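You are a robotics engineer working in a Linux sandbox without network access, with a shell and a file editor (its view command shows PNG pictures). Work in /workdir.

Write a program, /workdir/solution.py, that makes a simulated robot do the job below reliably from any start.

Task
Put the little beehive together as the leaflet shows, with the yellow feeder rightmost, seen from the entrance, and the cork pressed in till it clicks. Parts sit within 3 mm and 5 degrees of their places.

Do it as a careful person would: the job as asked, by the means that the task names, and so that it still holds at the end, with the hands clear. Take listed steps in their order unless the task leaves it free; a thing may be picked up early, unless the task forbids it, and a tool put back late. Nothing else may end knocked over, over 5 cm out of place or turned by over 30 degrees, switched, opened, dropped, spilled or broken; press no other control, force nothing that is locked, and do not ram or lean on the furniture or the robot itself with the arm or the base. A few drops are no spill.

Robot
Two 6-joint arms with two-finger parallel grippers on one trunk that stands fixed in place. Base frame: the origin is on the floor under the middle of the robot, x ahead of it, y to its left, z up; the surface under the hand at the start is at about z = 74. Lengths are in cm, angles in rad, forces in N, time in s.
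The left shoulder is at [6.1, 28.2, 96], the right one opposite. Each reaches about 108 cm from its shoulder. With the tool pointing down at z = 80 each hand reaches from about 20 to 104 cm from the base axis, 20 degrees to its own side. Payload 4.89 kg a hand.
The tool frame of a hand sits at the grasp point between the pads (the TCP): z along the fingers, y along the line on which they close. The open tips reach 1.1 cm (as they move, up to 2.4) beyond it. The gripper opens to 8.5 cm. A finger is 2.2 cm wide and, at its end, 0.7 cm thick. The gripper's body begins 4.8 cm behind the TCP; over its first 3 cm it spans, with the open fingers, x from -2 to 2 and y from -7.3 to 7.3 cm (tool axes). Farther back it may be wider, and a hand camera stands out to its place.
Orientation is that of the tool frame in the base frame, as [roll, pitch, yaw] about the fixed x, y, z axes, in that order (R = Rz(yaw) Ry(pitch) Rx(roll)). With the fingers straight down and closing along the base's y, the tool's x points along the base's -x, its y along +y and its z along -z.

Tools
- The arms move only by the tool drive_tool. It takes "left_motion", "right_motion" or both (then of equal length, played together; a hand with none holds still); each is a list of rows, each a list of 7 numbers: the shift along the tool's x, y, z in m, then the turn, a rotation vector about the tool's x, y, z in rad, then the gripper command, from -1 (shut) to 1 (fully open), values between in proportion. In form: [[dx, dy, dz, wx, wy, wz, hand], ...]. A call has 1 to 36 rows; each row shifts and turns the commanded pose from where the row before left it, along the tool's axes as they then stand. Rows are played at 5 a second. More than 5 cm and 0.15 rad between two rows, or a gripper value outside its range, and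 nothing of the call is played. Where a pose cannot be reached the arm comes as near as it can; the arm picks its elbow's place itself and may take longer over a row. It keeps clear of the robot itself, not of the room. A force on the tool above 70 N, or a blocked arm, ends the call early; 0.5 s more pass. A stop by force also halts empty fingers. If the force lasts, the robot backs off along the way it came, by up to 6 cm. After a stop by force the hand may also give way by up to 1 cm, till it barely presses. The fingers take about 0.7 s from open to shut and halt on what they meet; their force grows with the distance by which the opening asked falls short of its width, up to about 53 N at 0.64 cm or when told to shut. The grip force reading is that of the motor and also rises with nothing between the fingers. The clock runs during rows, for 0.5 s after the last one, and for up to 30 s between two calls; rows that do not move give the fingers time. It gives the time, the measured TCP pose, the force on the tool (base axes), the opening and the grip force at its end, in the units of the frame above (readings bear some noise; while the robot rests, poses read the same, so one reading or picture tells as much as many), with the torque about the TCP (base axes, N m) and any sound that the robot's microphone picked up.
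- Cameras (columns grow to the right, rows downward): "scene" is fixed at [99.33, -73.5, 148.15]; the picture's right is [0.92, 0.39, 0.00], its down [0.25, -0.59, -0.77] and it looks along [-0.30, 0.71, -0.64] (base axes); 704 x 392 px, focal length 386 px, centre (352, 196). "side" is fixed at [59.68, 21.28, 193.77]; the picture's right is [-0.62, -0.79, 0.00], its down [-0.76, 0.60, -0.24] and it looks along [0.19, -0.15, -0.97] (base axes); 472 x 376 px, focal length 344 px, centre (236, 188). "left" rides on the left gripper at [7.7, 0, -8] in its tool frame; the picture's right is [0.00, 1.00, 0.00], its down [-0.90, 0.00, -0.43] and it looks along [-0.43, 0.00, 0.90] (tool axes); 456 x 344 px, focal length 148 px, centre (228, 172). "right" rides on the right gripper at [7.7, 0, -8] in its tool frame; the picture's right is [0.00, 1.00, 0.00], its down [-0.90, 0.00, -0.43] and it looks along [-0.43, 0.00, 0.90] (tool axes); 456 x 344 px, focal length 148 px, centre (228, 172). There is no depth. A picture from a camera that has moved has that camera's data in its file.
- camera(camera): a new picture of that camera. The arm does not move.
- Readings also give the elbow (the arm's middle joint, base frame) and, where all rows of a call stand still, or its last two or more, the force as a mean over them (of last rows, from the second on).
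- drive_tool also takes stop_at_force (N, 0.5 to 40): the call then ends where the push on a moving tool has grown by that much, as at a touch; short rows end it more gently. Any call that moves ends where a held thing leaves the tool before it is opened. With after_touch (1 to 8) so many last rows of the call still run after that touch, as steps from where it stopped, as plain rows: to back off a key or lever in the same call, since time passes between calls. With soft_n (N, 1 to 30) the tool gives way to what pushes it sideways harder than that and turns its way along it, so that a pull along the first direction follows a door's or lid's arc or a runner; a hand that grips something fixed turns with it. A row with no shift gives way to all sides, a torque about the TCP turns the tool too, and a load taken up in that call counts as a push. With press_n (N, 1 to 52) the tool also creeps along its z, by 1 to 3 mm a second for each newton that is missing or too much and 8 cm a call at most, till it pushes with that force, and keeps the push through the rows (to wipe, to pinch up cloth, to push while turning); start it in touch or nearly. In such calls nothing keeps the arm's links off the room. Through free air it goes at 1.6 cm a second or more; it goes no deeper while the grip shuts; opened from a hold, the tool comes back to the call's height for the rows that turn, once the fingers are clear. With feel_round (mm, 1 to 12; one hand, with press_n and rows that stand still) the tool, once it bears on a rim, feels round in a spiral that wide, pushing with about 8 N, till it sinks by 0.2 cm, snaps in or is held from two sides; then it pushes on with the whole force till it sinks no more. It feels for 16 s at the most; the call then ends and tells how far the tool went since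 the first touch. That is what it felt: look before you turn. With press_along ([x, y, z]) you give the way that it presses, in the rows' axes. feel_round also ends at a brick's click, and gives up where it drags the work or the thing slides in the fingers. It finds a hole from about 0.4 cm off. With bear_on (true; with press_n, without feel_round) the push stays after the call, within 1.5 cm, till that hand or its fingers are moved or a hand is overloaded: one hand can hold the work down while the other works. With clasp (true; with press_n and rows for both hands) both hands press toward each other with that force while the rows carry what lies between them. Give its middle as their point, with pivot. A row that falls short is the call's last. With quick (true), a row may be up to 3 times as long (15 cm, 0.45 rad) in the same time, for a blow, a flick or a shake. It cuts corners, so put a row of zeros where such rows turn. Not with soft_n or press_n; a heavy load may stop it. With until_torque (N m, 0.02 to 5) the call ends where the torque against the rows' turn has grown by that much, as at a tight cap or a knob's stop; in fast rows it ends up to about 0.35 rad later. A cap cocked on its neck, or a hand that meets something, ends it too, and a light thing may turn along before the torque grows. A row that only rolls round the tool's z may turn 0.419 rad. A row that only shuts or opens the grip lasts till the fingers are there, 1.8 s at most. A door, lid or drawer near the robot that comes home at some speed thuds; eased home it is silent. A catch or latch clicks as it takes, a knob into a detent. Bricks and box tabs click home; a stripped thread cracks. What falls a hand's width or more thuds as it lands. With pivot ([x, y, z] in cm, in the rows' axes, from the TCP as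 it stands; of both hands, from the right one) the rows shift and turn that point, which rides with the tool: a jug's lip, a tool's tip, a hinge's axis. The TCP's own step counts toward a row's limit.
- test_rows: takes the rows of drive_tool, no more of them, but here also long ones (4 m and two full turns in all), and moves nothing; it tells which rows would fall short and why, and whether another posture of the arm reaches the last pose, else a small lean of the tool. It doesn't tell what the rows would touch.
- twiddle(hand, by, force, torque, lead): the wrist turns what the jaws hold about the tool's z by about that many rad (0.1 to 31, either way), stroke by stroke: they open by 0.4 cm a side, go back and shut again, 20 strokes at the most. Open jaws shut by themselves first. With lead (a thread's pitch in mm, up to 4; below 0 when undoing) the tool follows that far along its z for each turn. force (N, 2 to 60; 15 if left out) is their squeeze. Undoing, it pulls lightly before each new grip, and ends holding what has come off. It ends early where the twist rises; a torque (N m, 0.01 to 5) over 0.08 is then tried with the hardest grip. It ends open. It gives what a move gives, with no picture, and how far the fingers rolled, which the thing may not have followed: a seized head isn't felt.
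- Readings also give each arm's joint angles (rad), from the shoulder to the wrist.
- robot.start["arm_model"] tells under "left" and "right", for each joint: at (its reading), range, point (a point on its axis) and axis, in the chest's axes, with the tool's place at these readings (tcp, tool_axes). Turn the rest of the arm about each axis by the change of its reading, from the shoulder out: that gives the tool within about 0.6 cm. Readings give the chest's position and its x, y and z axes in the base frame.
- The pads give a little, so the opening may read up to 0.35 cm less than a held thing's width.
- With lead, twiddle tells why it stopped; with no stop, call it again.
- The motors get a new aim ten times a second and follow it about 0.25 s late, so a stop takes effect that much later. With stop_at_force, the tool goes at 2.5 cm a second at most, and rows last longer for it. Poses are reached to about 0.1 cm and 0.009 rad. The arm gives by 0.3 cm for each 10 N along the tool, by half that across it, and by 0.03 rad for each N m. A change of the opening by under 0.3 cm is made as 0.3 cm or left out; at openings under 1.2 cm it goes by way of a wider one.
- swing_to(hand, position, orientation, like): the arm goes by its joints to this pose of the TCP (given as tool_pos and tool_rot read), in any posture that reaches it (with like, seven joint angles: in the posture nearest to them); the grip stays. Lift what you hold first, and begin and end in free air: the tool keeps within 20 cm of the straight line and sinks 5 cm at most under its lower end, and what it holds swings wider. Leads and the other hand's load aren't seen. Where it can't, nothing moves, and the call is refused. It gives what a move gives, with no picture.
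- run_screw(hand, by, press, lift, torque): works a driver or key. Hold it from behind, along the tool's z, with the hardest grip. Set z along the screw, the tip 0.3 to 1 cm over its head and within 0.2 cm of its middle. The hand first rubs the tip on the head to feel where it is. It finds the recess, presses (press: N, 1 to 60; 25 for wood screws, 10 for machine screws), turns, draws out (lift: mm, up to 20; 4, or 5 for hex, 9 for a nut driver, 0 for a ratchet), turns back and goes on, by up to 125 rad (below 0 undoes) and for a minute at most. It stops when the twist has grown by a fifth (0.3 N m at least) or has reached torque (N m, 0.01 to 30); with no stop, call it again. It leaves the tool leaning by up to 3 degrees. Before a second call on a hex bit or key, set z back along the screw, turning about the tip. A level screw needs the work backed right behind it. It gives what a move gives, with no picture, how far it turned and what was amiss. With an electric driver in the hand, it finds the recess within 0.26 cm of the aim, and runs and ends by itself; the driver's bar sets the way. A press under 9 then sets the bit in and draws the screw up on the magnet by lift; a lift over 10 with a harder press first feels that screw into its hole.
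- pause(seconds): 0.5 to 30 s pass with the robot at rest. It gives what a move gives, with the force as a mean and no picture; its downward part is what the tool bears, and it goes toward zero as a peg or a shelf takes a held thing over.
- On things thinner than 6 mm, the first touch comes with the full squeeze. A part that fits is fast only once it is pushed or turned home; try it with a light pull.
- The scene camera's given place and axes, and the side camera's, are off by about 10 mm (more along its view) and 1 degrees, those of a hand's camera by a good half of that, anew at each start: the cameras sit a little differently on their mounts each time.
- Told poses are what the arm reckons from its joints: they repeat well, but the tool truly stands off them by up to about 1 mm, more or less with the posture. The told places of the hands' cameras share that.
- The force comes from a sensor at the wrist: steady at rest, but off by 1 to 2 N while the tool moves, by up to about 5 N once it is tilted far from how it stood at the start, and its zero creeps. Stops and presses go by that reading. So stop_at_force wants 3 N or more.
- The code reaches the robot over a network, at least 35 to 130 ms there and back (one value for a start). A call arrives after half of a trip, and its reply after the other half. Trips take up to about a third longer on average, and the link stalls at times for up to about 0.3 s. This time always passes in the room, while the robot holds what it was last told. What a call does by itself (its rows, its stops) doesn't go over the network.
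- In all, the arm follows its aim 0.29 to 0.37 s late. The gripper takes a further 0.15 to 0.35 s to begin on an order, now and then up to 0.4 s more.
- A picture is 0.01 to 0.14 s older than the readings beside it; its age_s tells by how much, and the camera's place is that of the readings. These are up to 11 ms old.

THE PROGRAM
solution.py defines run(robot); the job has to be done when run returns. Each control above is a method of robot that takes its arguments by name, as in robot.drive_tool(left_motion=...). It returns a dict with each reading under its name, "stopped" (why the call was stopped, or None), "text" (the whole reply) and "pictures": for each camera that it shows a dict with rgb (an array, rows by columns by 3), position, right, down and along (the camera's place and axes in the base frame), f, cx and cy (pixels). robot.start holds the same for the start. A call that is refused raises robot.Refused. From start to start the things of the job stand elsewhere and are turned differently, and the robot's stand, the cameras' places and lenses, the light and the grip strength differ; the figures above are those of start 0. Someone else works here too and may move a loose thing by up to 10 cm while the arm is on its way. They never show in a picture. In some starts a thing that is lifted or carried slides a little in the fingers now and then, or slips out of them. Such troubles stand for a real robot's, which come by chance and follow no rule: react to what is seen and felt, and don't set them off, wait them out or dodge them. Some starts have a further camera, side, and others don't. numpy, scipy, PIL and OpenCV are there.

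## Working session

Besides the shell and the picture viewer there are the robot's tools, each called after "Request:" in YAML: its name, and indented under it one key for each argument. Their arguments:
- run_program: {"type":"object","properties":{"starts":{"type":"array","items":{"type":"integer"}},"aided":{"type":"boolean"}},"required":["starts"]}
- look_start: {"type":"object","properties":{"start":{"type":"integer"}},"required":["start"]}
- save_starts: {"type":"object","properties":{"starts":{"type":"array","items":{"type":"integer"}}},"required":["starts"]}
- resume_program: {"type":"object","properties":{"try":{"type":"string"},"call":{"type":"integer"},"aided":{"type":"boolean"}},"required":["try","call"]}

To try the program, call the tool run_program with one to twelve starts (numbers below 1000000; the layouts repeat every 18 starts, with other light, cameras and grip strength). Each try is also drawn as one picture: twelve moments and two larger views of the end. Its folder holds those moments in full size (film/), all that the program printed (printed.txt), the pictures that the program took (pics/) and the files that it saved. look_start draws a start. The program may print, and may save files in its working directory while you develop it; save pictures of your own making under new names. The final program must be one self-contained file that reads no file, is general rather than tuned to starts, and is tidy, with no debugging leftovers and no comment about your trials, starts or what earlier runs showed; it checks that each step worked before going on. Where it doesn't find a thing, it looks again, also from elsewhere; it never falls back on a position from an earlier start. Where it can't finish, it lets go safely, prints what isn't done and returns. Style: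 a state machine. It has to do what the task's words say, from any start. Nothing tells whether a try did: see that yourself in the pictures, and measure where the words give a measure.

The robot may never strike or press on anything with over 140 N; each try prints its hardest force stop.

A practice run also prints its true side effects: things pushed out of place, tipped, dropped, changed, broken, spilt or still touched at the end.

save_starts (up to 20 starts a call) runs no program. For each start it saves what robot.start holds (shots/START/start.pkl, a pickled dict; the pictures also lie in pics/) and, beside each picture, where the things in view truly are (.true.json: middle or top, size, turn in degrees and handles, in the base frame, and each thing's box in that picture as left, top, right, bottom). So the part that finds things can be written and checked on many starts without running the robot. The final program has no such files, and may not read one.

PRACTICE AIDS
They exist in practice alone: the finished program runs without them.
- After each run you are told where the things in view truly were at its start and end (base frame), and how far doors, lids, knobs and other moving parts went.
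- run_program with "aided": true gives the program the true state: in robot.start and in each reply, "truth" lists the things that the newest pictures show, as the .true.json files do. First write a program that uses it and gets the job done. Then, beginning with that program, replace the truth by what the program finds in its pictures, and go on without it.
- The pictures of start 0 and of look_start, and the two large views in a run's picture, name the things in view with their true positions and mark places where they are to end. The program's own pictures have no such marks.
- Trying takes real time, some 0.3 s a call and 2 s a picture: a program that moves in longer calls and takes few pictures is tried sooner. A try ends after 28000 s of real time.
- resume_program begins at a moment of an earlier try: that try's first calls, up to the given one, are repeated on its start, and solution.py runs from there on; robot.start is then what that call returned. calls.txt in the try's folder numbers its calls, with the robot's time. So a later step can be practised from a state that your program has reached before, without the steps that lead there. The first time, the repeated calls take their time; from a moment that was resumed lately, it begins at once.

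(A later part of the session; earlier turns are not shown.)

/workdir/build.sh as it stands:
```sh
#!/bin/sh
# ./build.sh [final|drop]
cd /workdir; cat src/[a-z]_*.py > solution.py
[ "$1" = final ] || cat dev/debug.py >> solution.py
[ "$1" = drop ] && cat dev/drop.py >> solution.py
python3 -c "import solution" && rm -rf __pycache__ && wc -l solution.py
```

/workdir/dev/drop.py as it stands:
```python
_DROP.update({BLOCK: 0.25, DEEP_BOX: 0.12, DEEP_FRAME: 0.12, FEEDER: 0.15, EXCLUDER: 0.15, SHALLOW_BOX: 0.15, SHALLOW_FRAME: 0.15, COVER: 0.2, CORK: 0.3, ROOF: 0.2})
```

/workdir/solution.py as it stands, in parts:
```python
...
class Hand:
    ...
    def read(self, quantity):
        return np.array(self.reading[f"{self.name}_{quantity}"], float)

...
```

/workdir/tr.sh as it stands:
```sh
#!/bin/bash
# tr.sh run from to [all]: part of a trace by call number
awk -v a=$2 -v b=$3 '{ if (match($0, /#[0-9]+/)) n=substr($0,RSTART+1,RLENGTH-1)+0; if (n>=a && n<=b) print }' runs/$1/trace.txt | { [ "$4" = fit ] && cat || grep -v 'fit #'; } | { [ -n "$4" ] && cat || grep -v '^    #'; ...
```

Request:
run_program:
  starts: [117,118,119,120,121,122,123,124,125,126,127,128]
  aided: true

```text
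start 117: the program ran to its end; ended at 692 s after 396 calls; force stops 0; side effects: none; picture: runs/031_start117/film.png
truly, at the start (base frame, cm): hive floor middle [81.1, -0.1, 75.9], turned -93.0 degrees; entrance block middle [68.6, 4.2, 75.0], turned 89.0 degrees; deep hive box middle [101.8, 38.7, 79.8], turned -9.0 degrees; deep frame middle [67.6, 43.2, 80.5], turned -19.0 degrees; deep frame middle [75.7, 40.4, 80.5], turned -19.0 degrees; deep frame middle [79.8, 39.0, 80.5], turned -19.0 degrees; frame feeder middle [71.6, 41.8, 80.5], turned -19.0 degrees; queen excluder middle [75.3, 19.3, 75.5], turned 3.0 degrees; shallow hive box middle [92.9, -30.4, 78.2], turned -93.0 degrees; shallow frame middle [66.5, -41.1, 78.9], turned -3.0 degrees; shallow frame middle [70.8, -41.3, 78.9], turned -3.0 degrees; shallow frame middle [75.1, -41.6, 78.9], turned -3.0 degrees; shallow frame middle [99.2, -13.9, 77.3], turned -86.0 degrees; inner cover middle [104.2, 15.8, 75.5], turned -12.0 degrees; hive roof middle [72.4, -18.7, 76.7], turned 2.0 degrees; cork bung middle [68.1, -4.1, 75.1], turned 52.0 degrees
truly, at the end (base frame, cm): hive floor middle [81.1, -0.2, 75.9], turned -93.0 degrees; entrance block middle [76.2, -0.1, 76.2], turned 87.0 degrees; deep hive box middle [82.7, -0.3, 83.0], turned -93.0 degrees; deep frame middle [82.9, 4.8, 83.1], turned -93.0 degrees; deep frame middle [82.7, 1.3, 83.1], turned -93.0 degrees; deep frame middle [82.6, -2.0, 83.1], turned -93.0 degrees; frame feeder middle [82.4, -5.6, 83.1], turned -93.0 degrees; queen excluder middle [82.6, -0.4, 89.8], turned -93.0 degrees; shallow hive box middle [82.6, -0.4, 94.9], turned -93.0 degrees; shallow frame middle [82.8, 4.9, 95.0], turned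 88.0 degrees; shallow frame middle [82.5, -2.1, 95.0], turned 87.0 degrees; shallow frame middle [82.6, 1.3, 95.0], turned 87.0 degrees; shallow frame middle [82.3, -5.6, 95.0], turned -93.0 degrees; inner cover middle [82.7, -0.3, 100.1], turned 87.0 degrees; hive roof middle [82.7, -0.3, 103.7], turned -92.0 degrees; cork bung middle [82.7, -0.3, 100.0], turned 51.0 degrees
The hive is built.
calls 396 real 788

start 118: the program ran to its end; ended at 651 s after 380 calls; force stops 0; side effects: none; picture: runs/031_start118/film.png
truly, at the start (base frame, cm): hive floor middle [79.0, 0.3, 75.9], turned -92.0 degrees; entrance block middle [65.4, 1.9, 75.0], turned 78.0 degrees; deep hive box middle [96.2, 40.9, 79.8], turned 113.0 degrees; deep frame middle [65.6, 37.4, 80.5], turned 2.0 degrees; deep frame middle [74.1, 37.7, 80.5], turned 2.0 degrees; deep frame middle [78.4, 37.9, 80.5], turned 2.0 degrees; frame feeder middle [69.8, 37.5, 80.5], turned 2.0 degrees; queen excluder middle [73.5, 20.7, 75.5], turned 11.0 degrees; shallow hive box middle [98.7, -20.3, 78.2], turned -105.0 degrees; shallow frame middle [65.2, -35.5, 78.9], turned 2.0 degrees; shallow frame middle [74.2, -46.3, 77.3], turned -82.0 degrees; shallow frame middle [88.9, -41.0, 77.3], turned -139.0 degrees; shallow frame middle [78.1, -35.1, 78.9], turned 2.0 degrees; inner cover middle [98.6, 19.5, 75.5], turned -9.0 degrees; hive roof middle [74.5, -19.5, 76.7], turned 0.0 degrees; cork bung middle [102.0, -4.4, 75.1], turned 71.0 degrees
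truly, at the end (base frame, cm): hive floor middle [79.0, 0.3, 75.9], turned -92.0 degrees; entrance block middle [74.1, 0.4, 76.2], turned 88.0 degrees; deep hive box middle [80.5, 0.2, 83.0], turned 88.0 degrees; deep frame middle [80.8, 5.4, 83.1], turned -92.0 degrees; deep frame middle [80.4, -1.5, 83.1], turned -92.0 degrees; deep frame middle [80.6, 1.9, 83.1], turned -92.0 degrees; frame feeder middle [80.4, -5.1, 83.1], turned -92.0 degrees; queen excluder middle [80.5, 0.3, 89.8], turned -92.0 degrees; shallow hive box middle [80.6, 0.4, 94.9], turned -92.0 degrees; shallow frame middle [80.4, -4.8, 95.0], turned 88.0 degrees; shallow frame middle [80.7, 2.2, 95.0], turned -92.0 degrees; shallow frame middle [80.8, 5.7, 95.0], turned -92.0 degrees; shallow frame middle [80.5, -1.3, 95.0], turned 88.0 degrees; inner cover middle [80.5, 0.3, 100.1], turned -92.0 degrees; hive roof middle [80.4, 0.4, 103.7], turned -92.0 degrees; cork bung middle [80.5, 0.3, 99.9], turned 70.0 degrees
The hive is built.
calls 380 real 781

start 119: the program ran to its end; ended at 684 s after 378 calls; force stops 0; side effects: none; picture: runs/031_start119/film.png
truly, at the start (base frame, cm): hive floor middle [83.5, 10.0, 75.9], turned -90.0 degrees; entrance block middle [69.7, 16.6, 75.0], turned 122.0 degrees; deep hive box middle [95.3, 52.5, 79.8], turned 10.0 degrees; deep frame middle [67.0, 48.3, 80.5], turned -6.0 degrees; deep frame middle [75.5, 47.4, 80.5], turned -6.0 degrees; deep frame middle [79.8, 47.0, 80.5], turned -6.0 degrees; frame feeder middle [71.3, 47.9, 80.5], turned -6.0 degrees; queen excluder middle [72.9, 30.9, 75.5], turned -2.0 degrees; shallow hive box middle [96.1, -30.3, 78.2], turned 125.0 degrees; shallow frame middle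 [67.4, -25.2, 78.9], turned 3.0 degrees; shallow frame middle [62.4, -23.4, 77.3], turned 3.0 degrees; shallow frame middle [74.7, -36.4, 77.3], turned -108.0 degrees; shallow frame middle [96.7, 2.8, 77.3], turned 9.0 degrees; inner cover middle [98.6, 30.6, 75.5], turned -161.0 degrees; hive roof middle [77.2, -8.6, 76.7], turned 2.0 degrees; cork bung middle [66.8, 4.2, 75.1], turned 27.0 degrees
truly, at the end (base frame, cm): hive floor middle [83.5, 10.0, 75.9], turned -90.0 degrees; entrance block middle [78.6, 10.0, 76.2], turned 90.0 degrees; deep hive box middle [85.0, 10.0, 83.0], turned -90.0 degrees; deep frame middle [84.9, 11.8, 83.1], turned -90.0 degrees; deep frame middle [84.9, 8.2, 83.1], turned -90.0 degrees; deep frame middle [85.0, 15.1, 83.1], turned -90.0 degrees; frame feeder middle [84.9, 4.7, 83.1], turned -90.0 degrees; queen excluder middle [85.0, 10.0, 89.8], turned -90.0 degrees; shallow hive box middle [85.0, 9.9, 94.9], turned 90.0 degrees; shallow frame middle [85.0, 11.6, 95.0], turned 90.0 degrees; shallow frame middle [85.0, 15.1, 95.0], turned 90.0 degrees; shallow frame middle [85.0, 8.2, 95.0], turned -91.0 degrees; shallow frame middle [85.0, 4.6, 95.0], turned -90.0 degrees; inner cover middle [85.1, 9.9, 100.1], turned -90.0 degrees; hive roof middle [85.1, 9.9, 103.7], turned -90.0 degrees; cork bung middle [85.1, 9.9, 99.9], turned 26.0 degrees
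The hive is built.
calls 378 real 783

start 120: the program ran to its end; ended at 819 s after 443 calls; force stops 0; side effects: none; picture: runs/031_start120/film.png
truly, at the start (base frame, cm): hive floor middle [83.5, 10.0, 75.9], turned -90.0 degrees; entrance block middle [66.6, 3.0, 75.0], turned -8.0 degrees; deep hive box middle [100.3, 56.1, 79.8], turned -31.0 degrees; deep frame middle [66.8, 48.6, 80.5], turned 19.0 degrees; deep frame middle [74.9, 51.4, 80.5], turned 19.0 degrees; deep frame middle [79.0, 52.7, 80.5], turned 19.0 degrees; frame feeder middle [70.8, 50.0, 80.5], turned 19.0 degrees; queen excluder middle [73.3, 29.4, 75.5], turned -1.0 degrees; shallow hive box middle [98.5, -33.8, 78.2], turned -177.0 degrees; shallow frame middle [91.0, -10.8, 77.3], turned -92.0 degrees; shallow frame middle [75.5, -31.4, 78.9], turned 16.0 degrees; shallow frame middle [61.8, -25.1, 77.3], turned 177.0 degrees; shallow frame middle [83.7, -29.0, 78.9], turned 16.0 degrees; inner cover middle [93.6, 31.4, 75.5], turned 85.0 degrees; hive roof middle [73.3, -9.3, 76.7], turned 0.0 degrees; cork bung middle [96.3, 8.0, 75.1], turned -69.0 degrees
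truly, at the end (base frame, cm): hive floor middle [83.5, 10.0, 75.9], turned -90.0 degrees; entrance block middle [78.6, 9.9, 76.2], turned 90.0 degrees; deep hive box middle [85.0, 9.9, 83.0], turned -90.0 degrees; deep frame middle [85.1, 15.2, 83.1], turned -90.0 degrees; deep frame middle [85.0, 8.2, 83.1], turned 90.0 degrees; deep frame middle [85.0, 11.7, 83.1], turned 90.0 degrees; frame feeder middle [85.1, 4.6, 83.1], turned 90.0 degrees; queen excluder middle [84.9, 9.9, 89.8], turned -90.0 degrees; shallow hive box middle [85.0, 10.0, 94.9], turned -90.0 degrees; shallow frame middle [84.9, 8.3, 95.0], turned -90.0 degrees; shallow frame middle [85.1, 11.8, 95.0], turned 90.0 degrees; shallow frame middle [84.9, 15.2, 95.0], turned -90.0 degrees; shallow frame middle [85.0, 4.8, 95.0], turned 90.0 degrees; inner cover middle [84.9, 9.9, 100.1], turned 90.0 degrees; hive roof middle [85.0, 9.9, 103.7], turned 90.0 degrees; cork bung middle [84.9, 9.9, 99.9], turned -23.0 degrees
#52 grasp TROUBLE Trouble("the cork wasn't between the fingers")
#191 grasp TROUBLE Trouble('the queen excluder left the fingers')
#200 found queen excluder [73.4 29.9 75.5] up [0. 0. 1.] err [-0.02 -0.05  0.01] yaw -0.0 tilt 0.1/0
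#408 carry TROUBLE Trouble('the roof left the fingers')
#418 found roof [72.7 -9.4 76.6] up [ 0. -0.  1.] err [-0.02  0.04 -0.11] yaw 0.1 tilt 0.1/0
The hive is built.
calls 443 real 911

start 121: the program ran to its end; ended at 688 s after 403 calls; force stops 0; side effects: none; picture: runs/031_start121/film.png
truly, at the start (base frame, cm): hive floor middle [83.0, 5.8, 75.9], turned -94.0 degrees; entrance block middle [67.3, 2.4, 75.0], turned 64.0 degrees; deep hive box middle [101.7, 36.1, 79.8], turned -89.0 degrees; deep frame middle [65.7, 43.9, 80.5], turned -10.0 degrees; deep frame middle [74.2, 42.4, 80.5], turned -10.0 degrees; deep frame middle [78.4, 41.6, 80.5], turned -10.0 degrees; frame feeder middle [69.9, 43.1, 80.5], turned -10.0 degrees; queen excluder middle [72.8, 24.7, 75.5], turned 0.0 degrees; shallow hive box middle [97.0, -18.0, 78.2], turned -120.0 degrees; shallow frame middle [93.1, -40.1, 77.3], turned 81.0 degrees; shallow frame middle [68.9, -32.3, 78.9], turned 0.0 degrees; shallow frame middle [73.2, -32.3, 78.9], turned 0.0 degrees; shallow frame middle [85.1, -33.8, 77.3], turned -106.0 degrees; inner cover middle [105.3, 16.5, 75.5], turned -10.0 degrees; hive roof middle [74.2, -15.4, 76.7], turned -7.0 degrees; cork bung middle [66.9, 10.3, 75.1], turned 73.0 degrees
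truly, at the end (base frame, cm): hive floor middle [81.6, 4.0, 75.9], turned 90.0 degrees; entrance block middle [86.6, 4.0, 76.2], turned 90.0 degrees; deep hive box middle [80.2, 4.1, 83.0], turned -90.0 degrees; deep frame middle [80.2, -1.2, 83.1], turned -90.0 degrees; deep frame middle [80.3, 2.4, 83.1], turned -90.0 degrees; deep frame middle [80.3, 5.8, 83.1], turned -90.0 degrees; frame feeder middle [80.2, 9.3, 83.1], turned -90.0 degrees; queen excluder middle [80.1, 4.0, 89.8], turned -90.0 degrees; shallow hive box middle [80.1, 4.0, 94.9], turned -90.0 degrees; shallow frame middle [80.1, 2.3, 95.0], turned 90.0 degrees; shallow frame middle [80.2, 9.2, 95.0], turned -90.0 degrees; shallow frame middle [80.1, 5.7, 95.0], turned 90.0 degrees; shallow frame middle [80.1, -1.2, 95.0], turned -90.0 degrees; inner cover middle [80.1, 4.0, 100.1], turned -90.0 degrees; hive roof middle [80.2, 4.1, 103.7], turned -90.0 degrees; cork bung middle [80.1, 4.0, 99.9], turned 71.0 degrees
The hive is built.
calls 403 real 883

start 122: the program ran to its end; ended at 817 s after 453 calls; force stops 0; side effects: none; picture: runs/031_start122/film.png
truly, at the start (base frame, cm): hive floor middle [83.5, 0.0, 75.9], turned -90.0 degrees; entrance block middle [64.4, -5.2, 75.0], turned 108.0 degrees; deep hive box middle [98.6, 23.9, 79.8], turned -10.0 degrees; deep frame middle [71.0, 35.0, 80.5], turned 7.0 degrees; deep frame middle [79.6, 36.1, 80.5], turned 7.0 degrees; deep frame middle [83.8, 36.6, 80.5], turned 7.0 degrees; frame feeder middle [75.3, 35.5, 80.5], turned 7.0 degrees; queen excluder middle [76.2, 18.7, 75.5], turned 2.0 degrees; shallow hive box middle [100.0, -20.7, 78.2], turned 86.0 degrees; shallow frame middle [68.4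, -35.5, 78.9], turned -14.0 degrees; shallow frame middle [62.3, -34.3, 77.3], turned -174.0 degrees; shallow frame middle [84.4, -46.2, 77.3], turned 6.0 degrees; shallow frame middle [95.9, -43.1, 77.3], turned 108.0 degrees; inner cover middle [100.5, 1.2, 75.5], turned -90.0 degrees; hive roof middle [73.6, -18.5, 76.7], turned 1.0 degrees; cork bung middle [69.1, 5.7, 75.1], turned 31.0 degrees
truly, at the end (base frame, cm): hive floor middle [74.0, -0.5, 75.9], turned 180.0 degrees; entrance block middle [74.0, 4.4, 76.2], turned -180.0 degrees; deep hive box middle [74.0, -2.0, 83.0], turned 0.0 degrees; deep frame middle [72.3, -1.9, 83.1], turned 0.0 degrees; deep frame middle [79.3, -2.0, 83.1], turned 0.0 degrees; deep frame middle [75.8, -2.0, 83.1], turned 0.0 degrees; frame feeder middle [68.7, -2.0, 83.1], turned 0.0 degrees; queen excluder middle [74.0, -2.0, 89.8], turned 0.0 degrees; shallow hive box middle [74.0, -2.0, 94.9], turned -180.0 degrees; shallow frame middle [79.3, -2.0, 95.0], turned 0.0 degrees; shallow frame middle [75.8, -2.0, 95.0], turned -180.0 degrees; shallow frame middle [68.7, -2.0, 95.0], turned 0.0 degrees; shallow frame middle [72.2, -2.0, 95.0], turned -180.0 degrees; inner cover middle [73.9, -2.1, 100.1], turned -180.0 degrees; hive roof middle [74.0, -2.0, 103.7], turned 1.0 degrees; cork bung middle [73.9, -2.1, 99.9], turned 34.0 degrees
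The hive is built.
calls 453 real 1065

start 123: the program ran to its end; ended at 809 s after 445 calls; force stops 0; side effects: none; picture: runs/031_start123/film.png
truly, at the start (base frame, cm): hive floor middle [86.9, -0.3, 75.9], turned -170.0 degrees; entrance block middle [73.0, 5.7, 75.0], turned 61.0 degrees; deep hive box middle [107.6, 41.8, 79.8], turned 30.0 degrees; deep frame middle [68.3, 38.7, 80.5], turned -19.0 degrees; deep frame middle [76.4, 35.9, 80.5], turned -19.0 degrees; deep frame middle [80.5, 34.5, 80.5], turned -19.0 degrees; frame feeder middle [72.4, 37.3, 80.5], turned -19.0 degrees; queen excluder middle [72.0, 18.4, 75.5], turned -1.0 degrees; shallow hive box middle [94.1, -45.6, 78.2], turned 104.0 degrees; shallow frame middle [66.8, -36.5, 78.9], turned 0.0 degrees; shallow frame middle [74.2, -46.5, 77.3], turned 107.0 degrees; shallow frame middle [99.0, -20.8, 77.3], turned 121.0 degrees; shallow frame middle [79.7, -36.5, 78.9], turned 0.0 degrees; inner cover middle [96.3, 19.6, 75.5], turned 8.0 degrees; hive roof middle [74.5, -19.5, 76.7], turned 0.0 degrees; cork bung middle [65.7, -0.2, 75.1], turned -93.0 degrees
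truly, at the end (base frame, cm): hive floor middle [77.6, -0.1, 75.9], turned 90.0 degrees; entrance block middle [82.6, 0.0, 76.2], turned 90.0 degrees; deep hive box middle [76.2, -0.1, 83.0], turned 90.0 degrees; deep frame middle [76.3, -5.4, 83.1], turned -90.0 degrees; deep frame middle [76.3, -1.8, 83.1], turned -90.0 degrees; deep frame middle [76.2, 1.6, 83.1], turned -90.0 degrees; frame feeder middle [76.2, 5.1, 83.1], turned -90.0 degrees; queen excluder middle [76.2, -0.1, 89.8], turned -90.0 degrees; shallow hive box middle [76.2, -0.1, 94.9], turned 90.0 degrees; shallow frame middle [76.2, -5.4, 95.0], turned 90.0 degrees; shallow frame middle [76.3, 1.6, 95.0], turned 90.0 degrees; shallow frame middle [76.2, 5.1, 95.0], turned 90.0 degrees; shallow frame middle [76.2, -1.9, 95.0], turned 90.0 degrees; inner cover middle [76.2, -0.2, 100.1], turned 90.0 degrees; hive roof middle [76.3, -0.1, 103.7], turned -90.0 degrees; cork bung middle [76.2, -0.2, 99.9], turned -91.0 degrees
#366 found inner cover [99.4 11.6 75.6] up [ 0. -0.  1.] err [ 0.12 -0.04  0.1 ] yaw 0.5 tilt 0.3/0
The hive is built.
calls 445 real 1103

start 124: the program ran to its end; ended at 773 s after 433 calls; force stops 0; side effects: none; picture: runs/031_start124/film.png
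truly, at the start (base frame, cm): hive floor middle [87.0, -4.2, 75.9], turned -91.0 degrees; entrance block middle [70.0, -7.3, 75.0], turned 17.0 degrees; deep hive box middle [99.2, 31.6, 79.8], turned 171.0 degrees; deep frame middle [66.4, 34.8, 80.5], turned -14.0 degrees; deep frame middle [74.8, 32.8, 80.5], turned -14.0 degrees; deep frame middle [79.0, 31.8, 80.5], turned -14.0 degrees; frame feeder middle [70.6, 33.8, 80.5], turned -14.0 degrees; queen excluder middle [72.7, 14.4, 75.5], turned 8.0 degrees; shallow hive box middle [96.0, -50.6, 78.2], turned -102.0 degrees; shallow frame middle [66.3, -47.6, 78.9], turned 9.0 degrees; shallow frame middle [70.5, -46.9, 78.9], turned 9.0 degrees; shallow frame middle [96.1, -23.4, 77.3], turned -178.0 degrees; shallow frame middle [79.0, -45.5, 78.9], turned 9.0 degrees; inner cover middle [94.0, 14.0, 75.5], turned 0.0 degrees; hive roof middle [76.8, -25.0, 76.7], turned 5.0 degrees; cork bung middle [70.0, -2.2, 75.1], turned 109.0 degrees
truly, at the end (base frame, cm): hive floor middle [81.5, -6.0, 75.9], turned 90.0 degrees; entrance block middle [86.4, -6.1, 76.2], turned 90.0 degrees; deep hive box middle [80.1, -6.0, 83.0], turned 90.0 degrees; deep frame middle [80.0, -7.8, 83.1], turned -90.0 degrees; deep frame middle [80.1, -4.4, 83.1], turned -90.0 degrees; deep frame middle [80.1, -11.3, 83.1], turned -90.0 degrees; frame feeder middle [80.1, -0.8, 83.1], turned -90.0 degrees; queen excluder middle [80.0, -6.1, 89.8], turned -90.0 degrees; shallow hive box middle [80.0, -6.2, 94.9], turned -90.0 degrees; shallow frame middle [79.9, -8.0, 95.0], turned 90.0 degrees; shallow frame middle [80.0, -4.5, 95.0], turned 90.0 degrees; shallow frame middle [79.9, -1.0, 95.0], turned -91.0 degrees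; shallow frame middle [79.8, -11.5, 95.0], turned 90.0 degrees; inner cover middle [80.1, -6.1, 100.1], turned -90.0 degrees; hive roof middle [80.2, -6.1, 103.7], turned -90.0 degrees; cork bung middle [80.1, -6.1, 99.9], turned 109.0 degrees
The hive is built.
calls 433 real 952

start 125: the program ran to its end; ended at 765 s after 422 calls; force stops 0; side effects: none; picture: runs/031_start125/film.png
truly, at the start (base frame, cm): hive floor middle [82.4, -0.4, 75.9], turned -88.0 degrees; entrance block middle [97.9, 6.5, 75.0], turned 64.0 degrees; deep hive box middle [93.7, 41.9, 79.8], turned 19.0 degrees; deep frame middle [65.4, 35.2, 80.5], turned 3.0 degrees; deep frame middle [73.9, 35.7, 80.5], turned 3.0 degrees; deep frame middle [78.2, 36.0, 80.5], turned 3.0 degrees; frame feeder middle [69.7, 35.5, 80.5], turned 3.0 degrees; queen excluder middle [73.0, 19.6, 75.5], turned 3.0 degrees; shallow hive box middle [97.9, -24.5, 78.2], turned -85.0 degrees; shallow frame middle [66.4, -35.4, 78.9], turned -2.0 degrees; shallow frame middle [70.7, -35.6, 78.9], turned -2.0 degrees; shallow frame middle [74.9, -35.8, 78.9], turned -2.0 degrees; shallow frame middle [87.9, -41.7, 77.3], turned 133.0 degrees; inner cover middle [107.3, 19.2, 75.5], turned 4.0 degrees; hive roof middle [77.2, -19.7, 76.7], turned 1.0 degrees; cork bung middle [68.5, -6.2, 75.1], turned -128.0 degrees
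truly, at the end (base frame, cm): hive floor middle [79.5, 0.4, 75.9], turned 105.0 degrees; entrance block middle [84.2, 1.8, 76.2], turned 105.0 degrees; deep hive box middle [78.0, 0.0, 83.0], turned -74.0 degrees; deep frame middle [79.4, -5.2, 83.1], turned -74.0 degrees; deep frame middle [77.5, 1.6, 83.1], turned -74.0 degrees; deep frame middle [78.5, -1.7, 83.1], turned -74.0 degrees; frame feeder middle [76.5, 5.0, 83.1], turned -74.0 degrees; queen excluder middle [78.1, -0.1, 89.8], turned -74.0 degrees; shallow hive box middle [78.2, -0.2, 94.9], turned -74.0 degrees; shallow frame middle [78.6, -2.0, 95.0], turned -74.0 degrees; shallow frame middle [76.7, 4.8, 95.0], turned -74.0 degrees; shallow frame middle [77.6, 1.4, 95.0], turned -75.0 degrees; shallow frame middle [79.5, -5.2, 95.0], turned 106.0 degrees; inner cover middle [78.1, -0.1, 100.1], turned -74.0 degrees; hive roof middle [78.2, -0.2, 103.7], turned -74.0 degrees; cork bung middle [78.1, -0.1, 99.9], turned -134.0 degrees
The hive is built.
calls 422 real 960

start 126: the program ran to its end; ended at 722 s after 399 calls; force stops 0; side effects: none; picture: runs/031_start126/film.png
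truly, at the start (base frame, cm): hive floor middle [81.9, 9.7, 75.9], turned -85.0 degrees; entrance block middle [99.5, 5.3, 75.0], turned 68.0 degrees; deep hive box middle [96.0, 53.5, 79.8], turned 87.0 degrees; deep frame middle [68.6, 49.2, 80.5], turned -8.0 degrees; deep frame middle [77.2, 48.0, 80.5], turned -8.0 degrees; deep frame middle [81.4, 47.4, 80.5], turned -8.0 degrees; frame feeder middle [72.9, 48.6, 80.5], turned -8.0 degrees; queen excluder middle [72.3, 30.8, 75.5], turned 0.0 degrees; shallow hive box middle [94.8, -31.6, 78.2], turned 112.0 degrees; shallow frame middle [67.0, -32.8, 78.9], turned 12.0 degrees; shallow frame middle [71.2, -31.9, 78.9], turned 12.0 degrees; shallow frame middle [75.5, -31.0, 78.9], turned 12.0 degrees; shallow frame middle [95.6, -13.3, 77.3], turned 45.0 degrees; inner cover middle [93.3, 28.4, 75.5], turned -2.0 degrees; hive roof middle [72.4, -13.3, 76.7], turned 5.0 degrees; cork bung middle [89.0, -3.9, 75.1], turned 4.0 degrees
truly, at the end (base frame, cm): hive floor middle [81.9, 9.7, 75.9], turned -85.0 degrees; entrance block middle [77.1, 9.3, 76.2], turned 96.0 degrees; deep hive box middle [83.4, 9.7, 83.0], turned 95.0 degrees; deep frame middle [83.6, 8.0, 83.1], turned -85.0 degrees; deep frame middle [83.0, 14.9, 83.1], turned -85.0 degrees; deep frame middle [83.3, 11.5, 83.1], turned -84.0 degrees; frame feeder middle [83.8, 4.4, 83.1], turned -85.0 degrees; queen excluder middle [83.4, 9.8, 89.8], turned -85.0 degrees; shallow hive box middle [83.5, 9.9, 94.9], turned 95.0 degrees; shallow frame middle [83.1, 15.1, 95.0], turned 96.0 degrees; shallow frame middle [83.4, 11.6, 95.0], turned 95.0 degrees; shallow frame middle [83.7, 8.1, 95.0], turned 95.0 degrees; shallow frame middle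 [84.0, 4.6, 95.0], turned 95.0 degrees; inner cover middle [83.4, 9.9, 100.1], turned 95.0 degrees; hive roof middle [83.4, 9.8, 103.7], turned 95.0 degrees; cork bung middle [83.4, 9.9, 99.9], turned 11.0 degrees
The hive is built.
calls 399 real 806

start 127: the program ran to its end; ended at 1063 s after 513 calls; force stops 0; side effects: none; picture: runs/031_start127/film.png
truly, at the start (base frame, cm): hive floor middle [84.3, -0.5, 75.9], turned -93.0 degrees; entrance block middle [64.3, -1.4, 75.0], turned -119.0 degrees; deep hive box middle [99.0, 42.8, 79.8], turned -18.0 degrees; deep frame middle [66.4, 41.4, 80.5], turned -8.0 degrees; deep frame middle [74.9, 40.2, 80.5], turned -8.0 degrees; deep frame middle [79.2, 39.6, 80.5], turned -8.0 degrees; frame feeder middle [70.7, 40.8, 80.5], turned -8.0 degrees; queen excluder middle [74.0, 23.7, 75.5], turned -5.0 degrees; shallow hive box middle [96.4, -43.1, 78.2], turned -94.0 degrees; shallow frame middle [64.2, -41.7, 77.3], turned -5.0 degrees; shallow frame middle [92.1, -19.7, 77.3], turned 28.0 degrees; shallow frame middle [77.1, -40.2, 78.9], turned -12.0 degrees; shallow frame middle [101.3, -9.7, 77.3], turned 168.0 degrees; inner cover middle [96.5, 21.6, 75.5], turned 28.0 degrees; hive roof middle [74.0, -20.8, 76.7], turned 3.0 degrees; cork bung middle [66.5, 12.5, 75.1], turned 102.0 degrees
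truly, at the end (base frame, cm): hive floor middle [79.4, 0.8, 75.9], turned 120.0 degrees; entrance block middle [83.7, 3.1, 76.2], turned -60.0 degrees; deep hive box middle [78.0, 0.0, 83.0], turned -60.0 degrees; deep frame middle [80.6, -4.6, 83.1], turned -61.0 degrees; deep frame middle [78.9, -1.5, 83.1], turned -60.0 degrees; deep frame middle [77.1, 1.4, 83.1], turned -60.0 degrees; frame feeder middle [75.4, 4.5, 83.1], turned -60.0 degrees; queen excluder middle [78.0, 0.0, 89.8], turned -60.0 degrees; shallow hive box middle [78.1, 0.1, 94.9], turned -60.0 degrees; shallow frame middle [77.3, 1.5, 95.0], turned -60.0 degrees; shallow frame middle [79.0, -1.5, 95.0], turned 120.0 degrees; shallow frame middle [80.7, -4.4, 95.0], turned -60.0 degrees; shallow frame middle [75.5, 4.6, 95.0], turned 120.0 degrees; inner cover middle [78.1, 0.0, 100.1], turned -60.0 degrees; hive roof middle [78.2, 0.1, 103.7], turned -60.0 degrees; cork bung middle [78.1, 0.0, 99.9], turned 87.0 degrees
#32 carry TROUBLE Trouble('the floor left the fingers')
#41 found floor [84.4 -1.1 75.8] up [ 0. -0.  1.] err [ 0.1  -0.01 -0.06] yaw -0.3 tilt 0.1/0
#50 grasp TROUBLE Trouble('the floor left the fingers')
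#59 found floor [84.4 -1.1 75.9] up [ 0. -0.  1.] err [ 0.04  0.02 -0.04] yaw -0.0 tilt 0.1/0
#340 carry TROUBLE Trouble('the shallow frame left the fingers')
#349 found shallow frame [99.7 -5.5 74.8] up [1.   0.01 0.06] err [-0.14 -0.17 -0.09] yaw -0.2 tilt 86.8/89
#349 drag shallow frame to [ 98. -18.  75.] up [1.  0.  0.1] cost 6
#364 found shallow frame [ 94.6 -18.   74.7] up [-1.   -0.02  0.04] err [-0.   -0.09 -0.17] yaw -0.6 tilt 87.9/89
#364 turn shallow frame to [ 97. -40.  79.] up [0.  1.  0.2] cost 7
#381 turn shallow frame to [ 92. -32.  74.] up [0. 0. 1.] cost 4
The hive is built.
calls 513 real 1249

start 128: the program ran to its end; ended at 670 s after 381 calls; force stops 0; side effects: none; picture: runs/031_start128/film.png
truly, at the start (base frame, cm): hive floor middle [80.5, 5.4, 75.9], turned 84.0 degrees; entrance block middle [63.2, -0.9, 75.0], turned -89.0 degrees; deep hive box middle [101.1, 49.0, 79.8], turned 103.0 degrees; deep frame middle [70.6, 43.7, 80.5], turned -20.0 degrees; deep frame middle [78.7, 40.8, 80.5], turned -20.0 degrees; deep frame middle [82.7, 39.3, 80.5], turned -20.0 degrees; frame feeder middle [74.6, 42.2, 80.5], turned -20.0 degrees; queen excluder middle [73.3, 24.0, 75.5], turned 0.0 degrees; shallow hive box middle [97.1, -35.0, 78.2], turned -151.0 degrees; shallow frame middle [68.1, -31.9, 78.9], turned -10.0 degrees; shallow frame middle [72.4, -32.6, 78.9], turned -10.0 degrees; shallow frame middle [76.6, -33.4, 78.9], turned -10.0 degrees; shallow frame middle [93.2, -16.9, 77.3], turned 144.0 degrees; inner cover middle [105.0, 18.4, 75.5], turned 2.0 degrees; hive roof middle [72.7, -14.8, 76.7], turned 3.0 degrees; cork bung middle [65.0, 12.0, 75.1], turned 175.0 degrees
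truly, at the end (base frame, cm): hive floor middle [80.5, 5.4, 75.9], turned 84.0 degrees; entrance block middle [85.5, 5.0, 76.2], turned -96.0 degrees; deep hive box middle [79.1, 5.5, 83.0], turned 84.0 degrees; deep frame middle [78.6, 0.3, 83.1], turned -96.0 degrees; deep frame middle [79.0, 3.7, 83.1], turned -96.0 degrees; deep frame middle [79.3, 7.2, 83.1], turned -96.0 degrees; frame feeder middle [79.7, 10.7, 83.1], turned -96.0 degrees; queen excluder middle [79.0, 5.5, 89.8], turned -96.0 degrees; shallow hive box middle [79.0, 5.4, 94.9], turned -96.0 degrees; shallow frame middle [78.8, 3.7, 95.0], turned -96.0 degrees; shallow frame middle [79.6, 10.6, 95.0], turned -96.0 degrees; shallow frame middle [79.2, 7.1, 95.0], turned -96.0 degrees; shallow frame middle [78.4, 0.2, 95.0], turned 84.0 degrees; inner cover middle [79.0, 5.5, 100.1], turned 84.0 degrees; hive roof middle [79.2, 5.5, 103.7], turned -96.0 degrees; cork bung middle [79.0, 5.5, 100.0], turned 171.0 degrees
The hive is built.
calls 381 real 744
```

```bash
cd /workdir
ls runs/031_start117 runs/031_start117/film | head -40; tail -5 runs/031_start117/printed.txt; diff -r src /tmp/src_ctx11a && echo same; ./tr.sh 031_start120 40 60 all | cut -c1-150
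```

```text
runs/031_start117:
calls.txt
film
film.png
fits.pkl
pics
printed.txt
solution.py
trace.txt

runs/031_start117/film:
00_0s.png
01_23s.png
02_74s.png
03_100s.png
04_126s.png
05_167s.png
06_221s.png
07_279s.png
08_348s.png
09_434s.png
10_568s.png
11_692s.png
The hive is built.
calls 396 real 788
same
 hold [ 0.01 -0. -0.03 -0. -0.2 0. ] err [ 0.02 0.07 -0.03] yaw 0.0 tilt 0.3/0
 #41 t80 l rows 2 [78.6, 9.97, 78.4] w 2.97 g 0.1 F [0.0, -0.2, 0.0] T [0.04, -0.01, 0.02]
 #42 t82 l rows 8 sf8 [78.63, 9.96, 81.45] w 2.97 g 0.0 F [-0.1, 0.4, -0.4] T [-0.04, -0.01, -0.01]
CHECK #42 real 188
 #44 t84 l rows 2 [78.62, 9.98, 82.25] w 2.97 g 0.1 F [-0.3, -0.2, -0.3] T [0.03, -0.04, 0.02]
 #45 t86 l rows 6 [75.61, 15.15, 83.44] w 2.97 g 0.0 F [0.1, -0.1, -0.2] T [0.02, 0.03, 0.01]
 misfit aside 0.03 proud 0.00
 CHECKED entrance block m 0.73 0.77 aside 0.03 proud 0.00 OK err [-0.01 0.08 0.05] yaw -0.1 tilt 0.0/0
CHOOSE #46 real 191
== cork at [96.42 8.01 74. 0.01 0. -1.03] left lean 20 cant 0 pinch [0. 0. 1.1] w3.0 open 5.0/5.0 cost 3.5 -> table [ 68. 12. 74. 0. 0. -15.] attempt 
APPROACH #46 real 197
 #47 t91 l rows 15 [95.6, 8.01, 80.79] w 2.97 g 0.1 F [0.6, -0.8, 0.3] T [0.12, 0.09, 0.08]
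 #48 t93 l rows 2 [95.61, 8.01, 80.78] w 4.97 g 0.1 F [0.5, -1.0, 0.2] T [0.14, 0.07, 0.09]
 locate cork True err [-0.11 -0.04 0.01] yaw 68.1 tilt 0.1/0
GRASP #49 real 202
 #50 t94 l rows 2 [95.38, 7.96, 80.77] w 4.97 g 0.1 F [0.9, -0.9, 0.6] T [0.12, 0.15, 0.06]
 #51 t96 l rows 9 sf4 [95.42, 7.96, 77.74] w 4.97 g 0.1 F [0.6, -0.7, 0.6] T [0.11, 0.1, 0.06]
 locate cork False err [-0.11 -0.04 0.01] yaw 68.1 tilt 0.1/0
 TROUBLE Trouble("the cork wasn't between the fingers") 
RECOVER #52 real 205
 #53 t99 l rows 7 sf14 [95.36, 8.02, 80.29] w 4.97 g 0.0 F [0.5, -1.1, -0.2] T [0.17, 0.05, 0.06]
CHOOSE #53 real 206
== cork at [96.19 7.96 74.06 0.02 -0.05 -0.94] left lean 20 cant 0 pinch [0. 0. 1.1] w3.0 open 4.0/5.0 cost 4.5 -> table [ 68. 12. 74. 0. 0. -15.] att
APPROACH #53 real 212
 #54 t101 l rows 2 [95.33, 7.91, 80.76] w 4.97 g 0.2 F [0.7, -1.0, -0.3] T [0.15, 0.07, 0.08]
 #55 t108 l rows 32 [95.62, 8.6, 82.23] w 4.97 g 0.1 F [0.3, -0.3, -0.4] T [0.06, 0.05, 0.03]
 #56 t110 l rows 2 [95.62, 8.61, 82.23] w 3.96 g 0.1 F [0.1, -0.3, -0.4] T [0.07, 0.03, 0.04]
 locate cork True err [-0.13 -0.03 -0.11] yaw 68.1 tilt 0.0/0
GRASP #57 real 219
 #58 t111 l rows 2 [95.6, 8.59, 82.23] w 3.96 g 0.2 F [0.3, -0.2, -0.3] T [0.05, 0.06, 0.03]
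 #59 t114 l rows 12 sf4 [95.59, 8.5, 77.72] w 3.96 g 0.0 F [0.5, -0.5, 0.0] T [0.11, 0.07, 0.02]
 locate cork True err [-0.09 -0.03 -0.12] yaw 68.3 tilt 0.0/0
 locate cork True err [-0.1 -0.01 -0.17] yaw 68.2 tilt 0.0/0
```

```bash
cd /workdir && ./build.sh final && sed -n 1,32p solution.py && grep -n -i "debug\|trial\b\|start [0-9]\|pickle\|open(\|truth\|todo" solution.py; awk 'length>120' solution.py | wc -l; python3 - <<'E'
import ast,re
s=open('/workdir/solution.py').read(); t=ast.parse(s)
names=[n.name for n in ast.walk(t) if isinstance(n,(ast.FunctionDef,ast.ClassDef))]+[x.id for n in t.body if isinstance(n,ast.Assign) for x in ast.walk(n.targets[0]) if isinstance(x,ast.Name)]
print('used once:',[n for n in set(names) if len(re.findall(r'\b'+n+r'\b',s))<2 and not n.startswith('__')])
E
cat > dev/ver.py <<'E'
"""ver.py < pasted end listings ('N: listing' per line): errors of each part from its place"""
import sys,re,numpy as np
Z={'entrance block':76.2,'deep hive box':83.0,'deep frame':83.1,'frame feeder':83.1,'queen excluder':89.8,'shallow hive box':94.9,'shallow frame':95.0,'inner cover':100.1,'hive roof':103.7,'cork bung':99.95,'hive floor':75.9}
ON={'entrance block':'hive floor','deep hive box':'hive floor','deep frame':'deep hive box','frame feeder':'deep hive box','queen excluder':'deep hive box','shallow hive box':'queen excluder','shallow frame':'shallow hive box','inner cover':'shallow hive box','hive roof':'inner cover','cork bung':'inner cover'}
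for line in sys.stdin:
    T=[(m[1].strip(),np.array(eval(m[2])),float(m[3])) for m in re.finditer(r'([a-z ]+) middle (\[.*?\]), turned ([-\d.]+)',line)]
    if not T: continue
    R=lambda a:np.array([[np.cos(a),-np.sin(a)],[np.sin(a),np.cos(a)]])
    _,fc,fy=T[0]; F=R(np.radians(fy)); o=fc[:2]+F@[0,1.5]
    P={n:((o if n=='hive floor' else c[:2]),y) for n,c,y in T}; worst=[0,0,0,0]; side=None
    for n,c,y in T[1:]:
        for k,(so,sy) in enumerate((P[ON[n]],P['hive floor'])):
            sy=fy+(sy-fy+90)%180-90; l=R(np.radians(sy)).T@(c[:2]-so)
            if n=='entrance block': l=l-[0,-6.4]
            if n=='frame feeder': side=l[0]
            if 'frame' in n: l[0]-=min((-5.25,-1.75,1.75,5.25),key=lambda x:abs(x-l[0]))
            worst[k]=max(worst[k],np.linalg.norm(l))
        worst[2]=max(worst[2],abs(c[2]-Z[n]))
        if n!='cork bung': worst[3]=max(worst[3],abs((y-fy+90)%180-90))
    print(line.split(':')[0],len(T),'parts; off support %.2f, off floor %.2f, height %.2f, turn %.0f'%tuple(worst),'feeder x %.1f'%side,'cork',[c[2] for n,c,_ in T if n=='cork bung'])
E
```

```text
2349 solution.py
"""Assembles the little beehive with a two-armed robot.

The parts are found with the hand cameras by fitting solid models to the pictures.  A state machine
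then takes them one by one, in the leaflet's order, through find, grasp, carry, seat and check.
Lengths are in cm and angles in rad; a pose is a 4 x 4 matrix in the robot's base frame.
"""
import contextlib
import dataclasses
import enum
import functools
import itertools

import cv2
import numpy as np
from scipy.spatial import ConvexHull, KDTree
from scipy.spatial.transform import Rotation

HANDS = ("left", "right")
UP = np.array([0.0, 0.0, 1.0])


# ---------------------------------------------------------------------------------------- poses

def shift(x=0.0, y=0.0, z=0.0):
    pose = np.eye(4)
    pose[:3, 3] = x, y, z
    return pose


def turn(x=0.0, y=0.0, z=0.0):
    """The pose of a rotation vector."""
    pose = np.eye(4)
1895:    def trial(drop, more, reaches=(12, 5, 2)):
1901:    options = [(max(trial(0, 0, (3, 2))[0], 0.3), np.eye(4))]
1903:        match, sunk, turned = trial(0.45, (0, 0, 0.5, swing, 0, 0))
1908:        match, _, turned = trial(0, (0, 0, 0.1, 0, 0.13, 0))
0
used once: ['approach', 'survey', 'press', 'inspect', 'recover', 'finish', 'set_down']
```

```bash
cd /workdir && sed -i 's/\btrial(/refit(/g' src/j_machine.py && ./build.sh final && grep -c "refit(" solution.py && cp solution.py /tmp/final_v1.py
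```

```text
2349 solution.py
4
```

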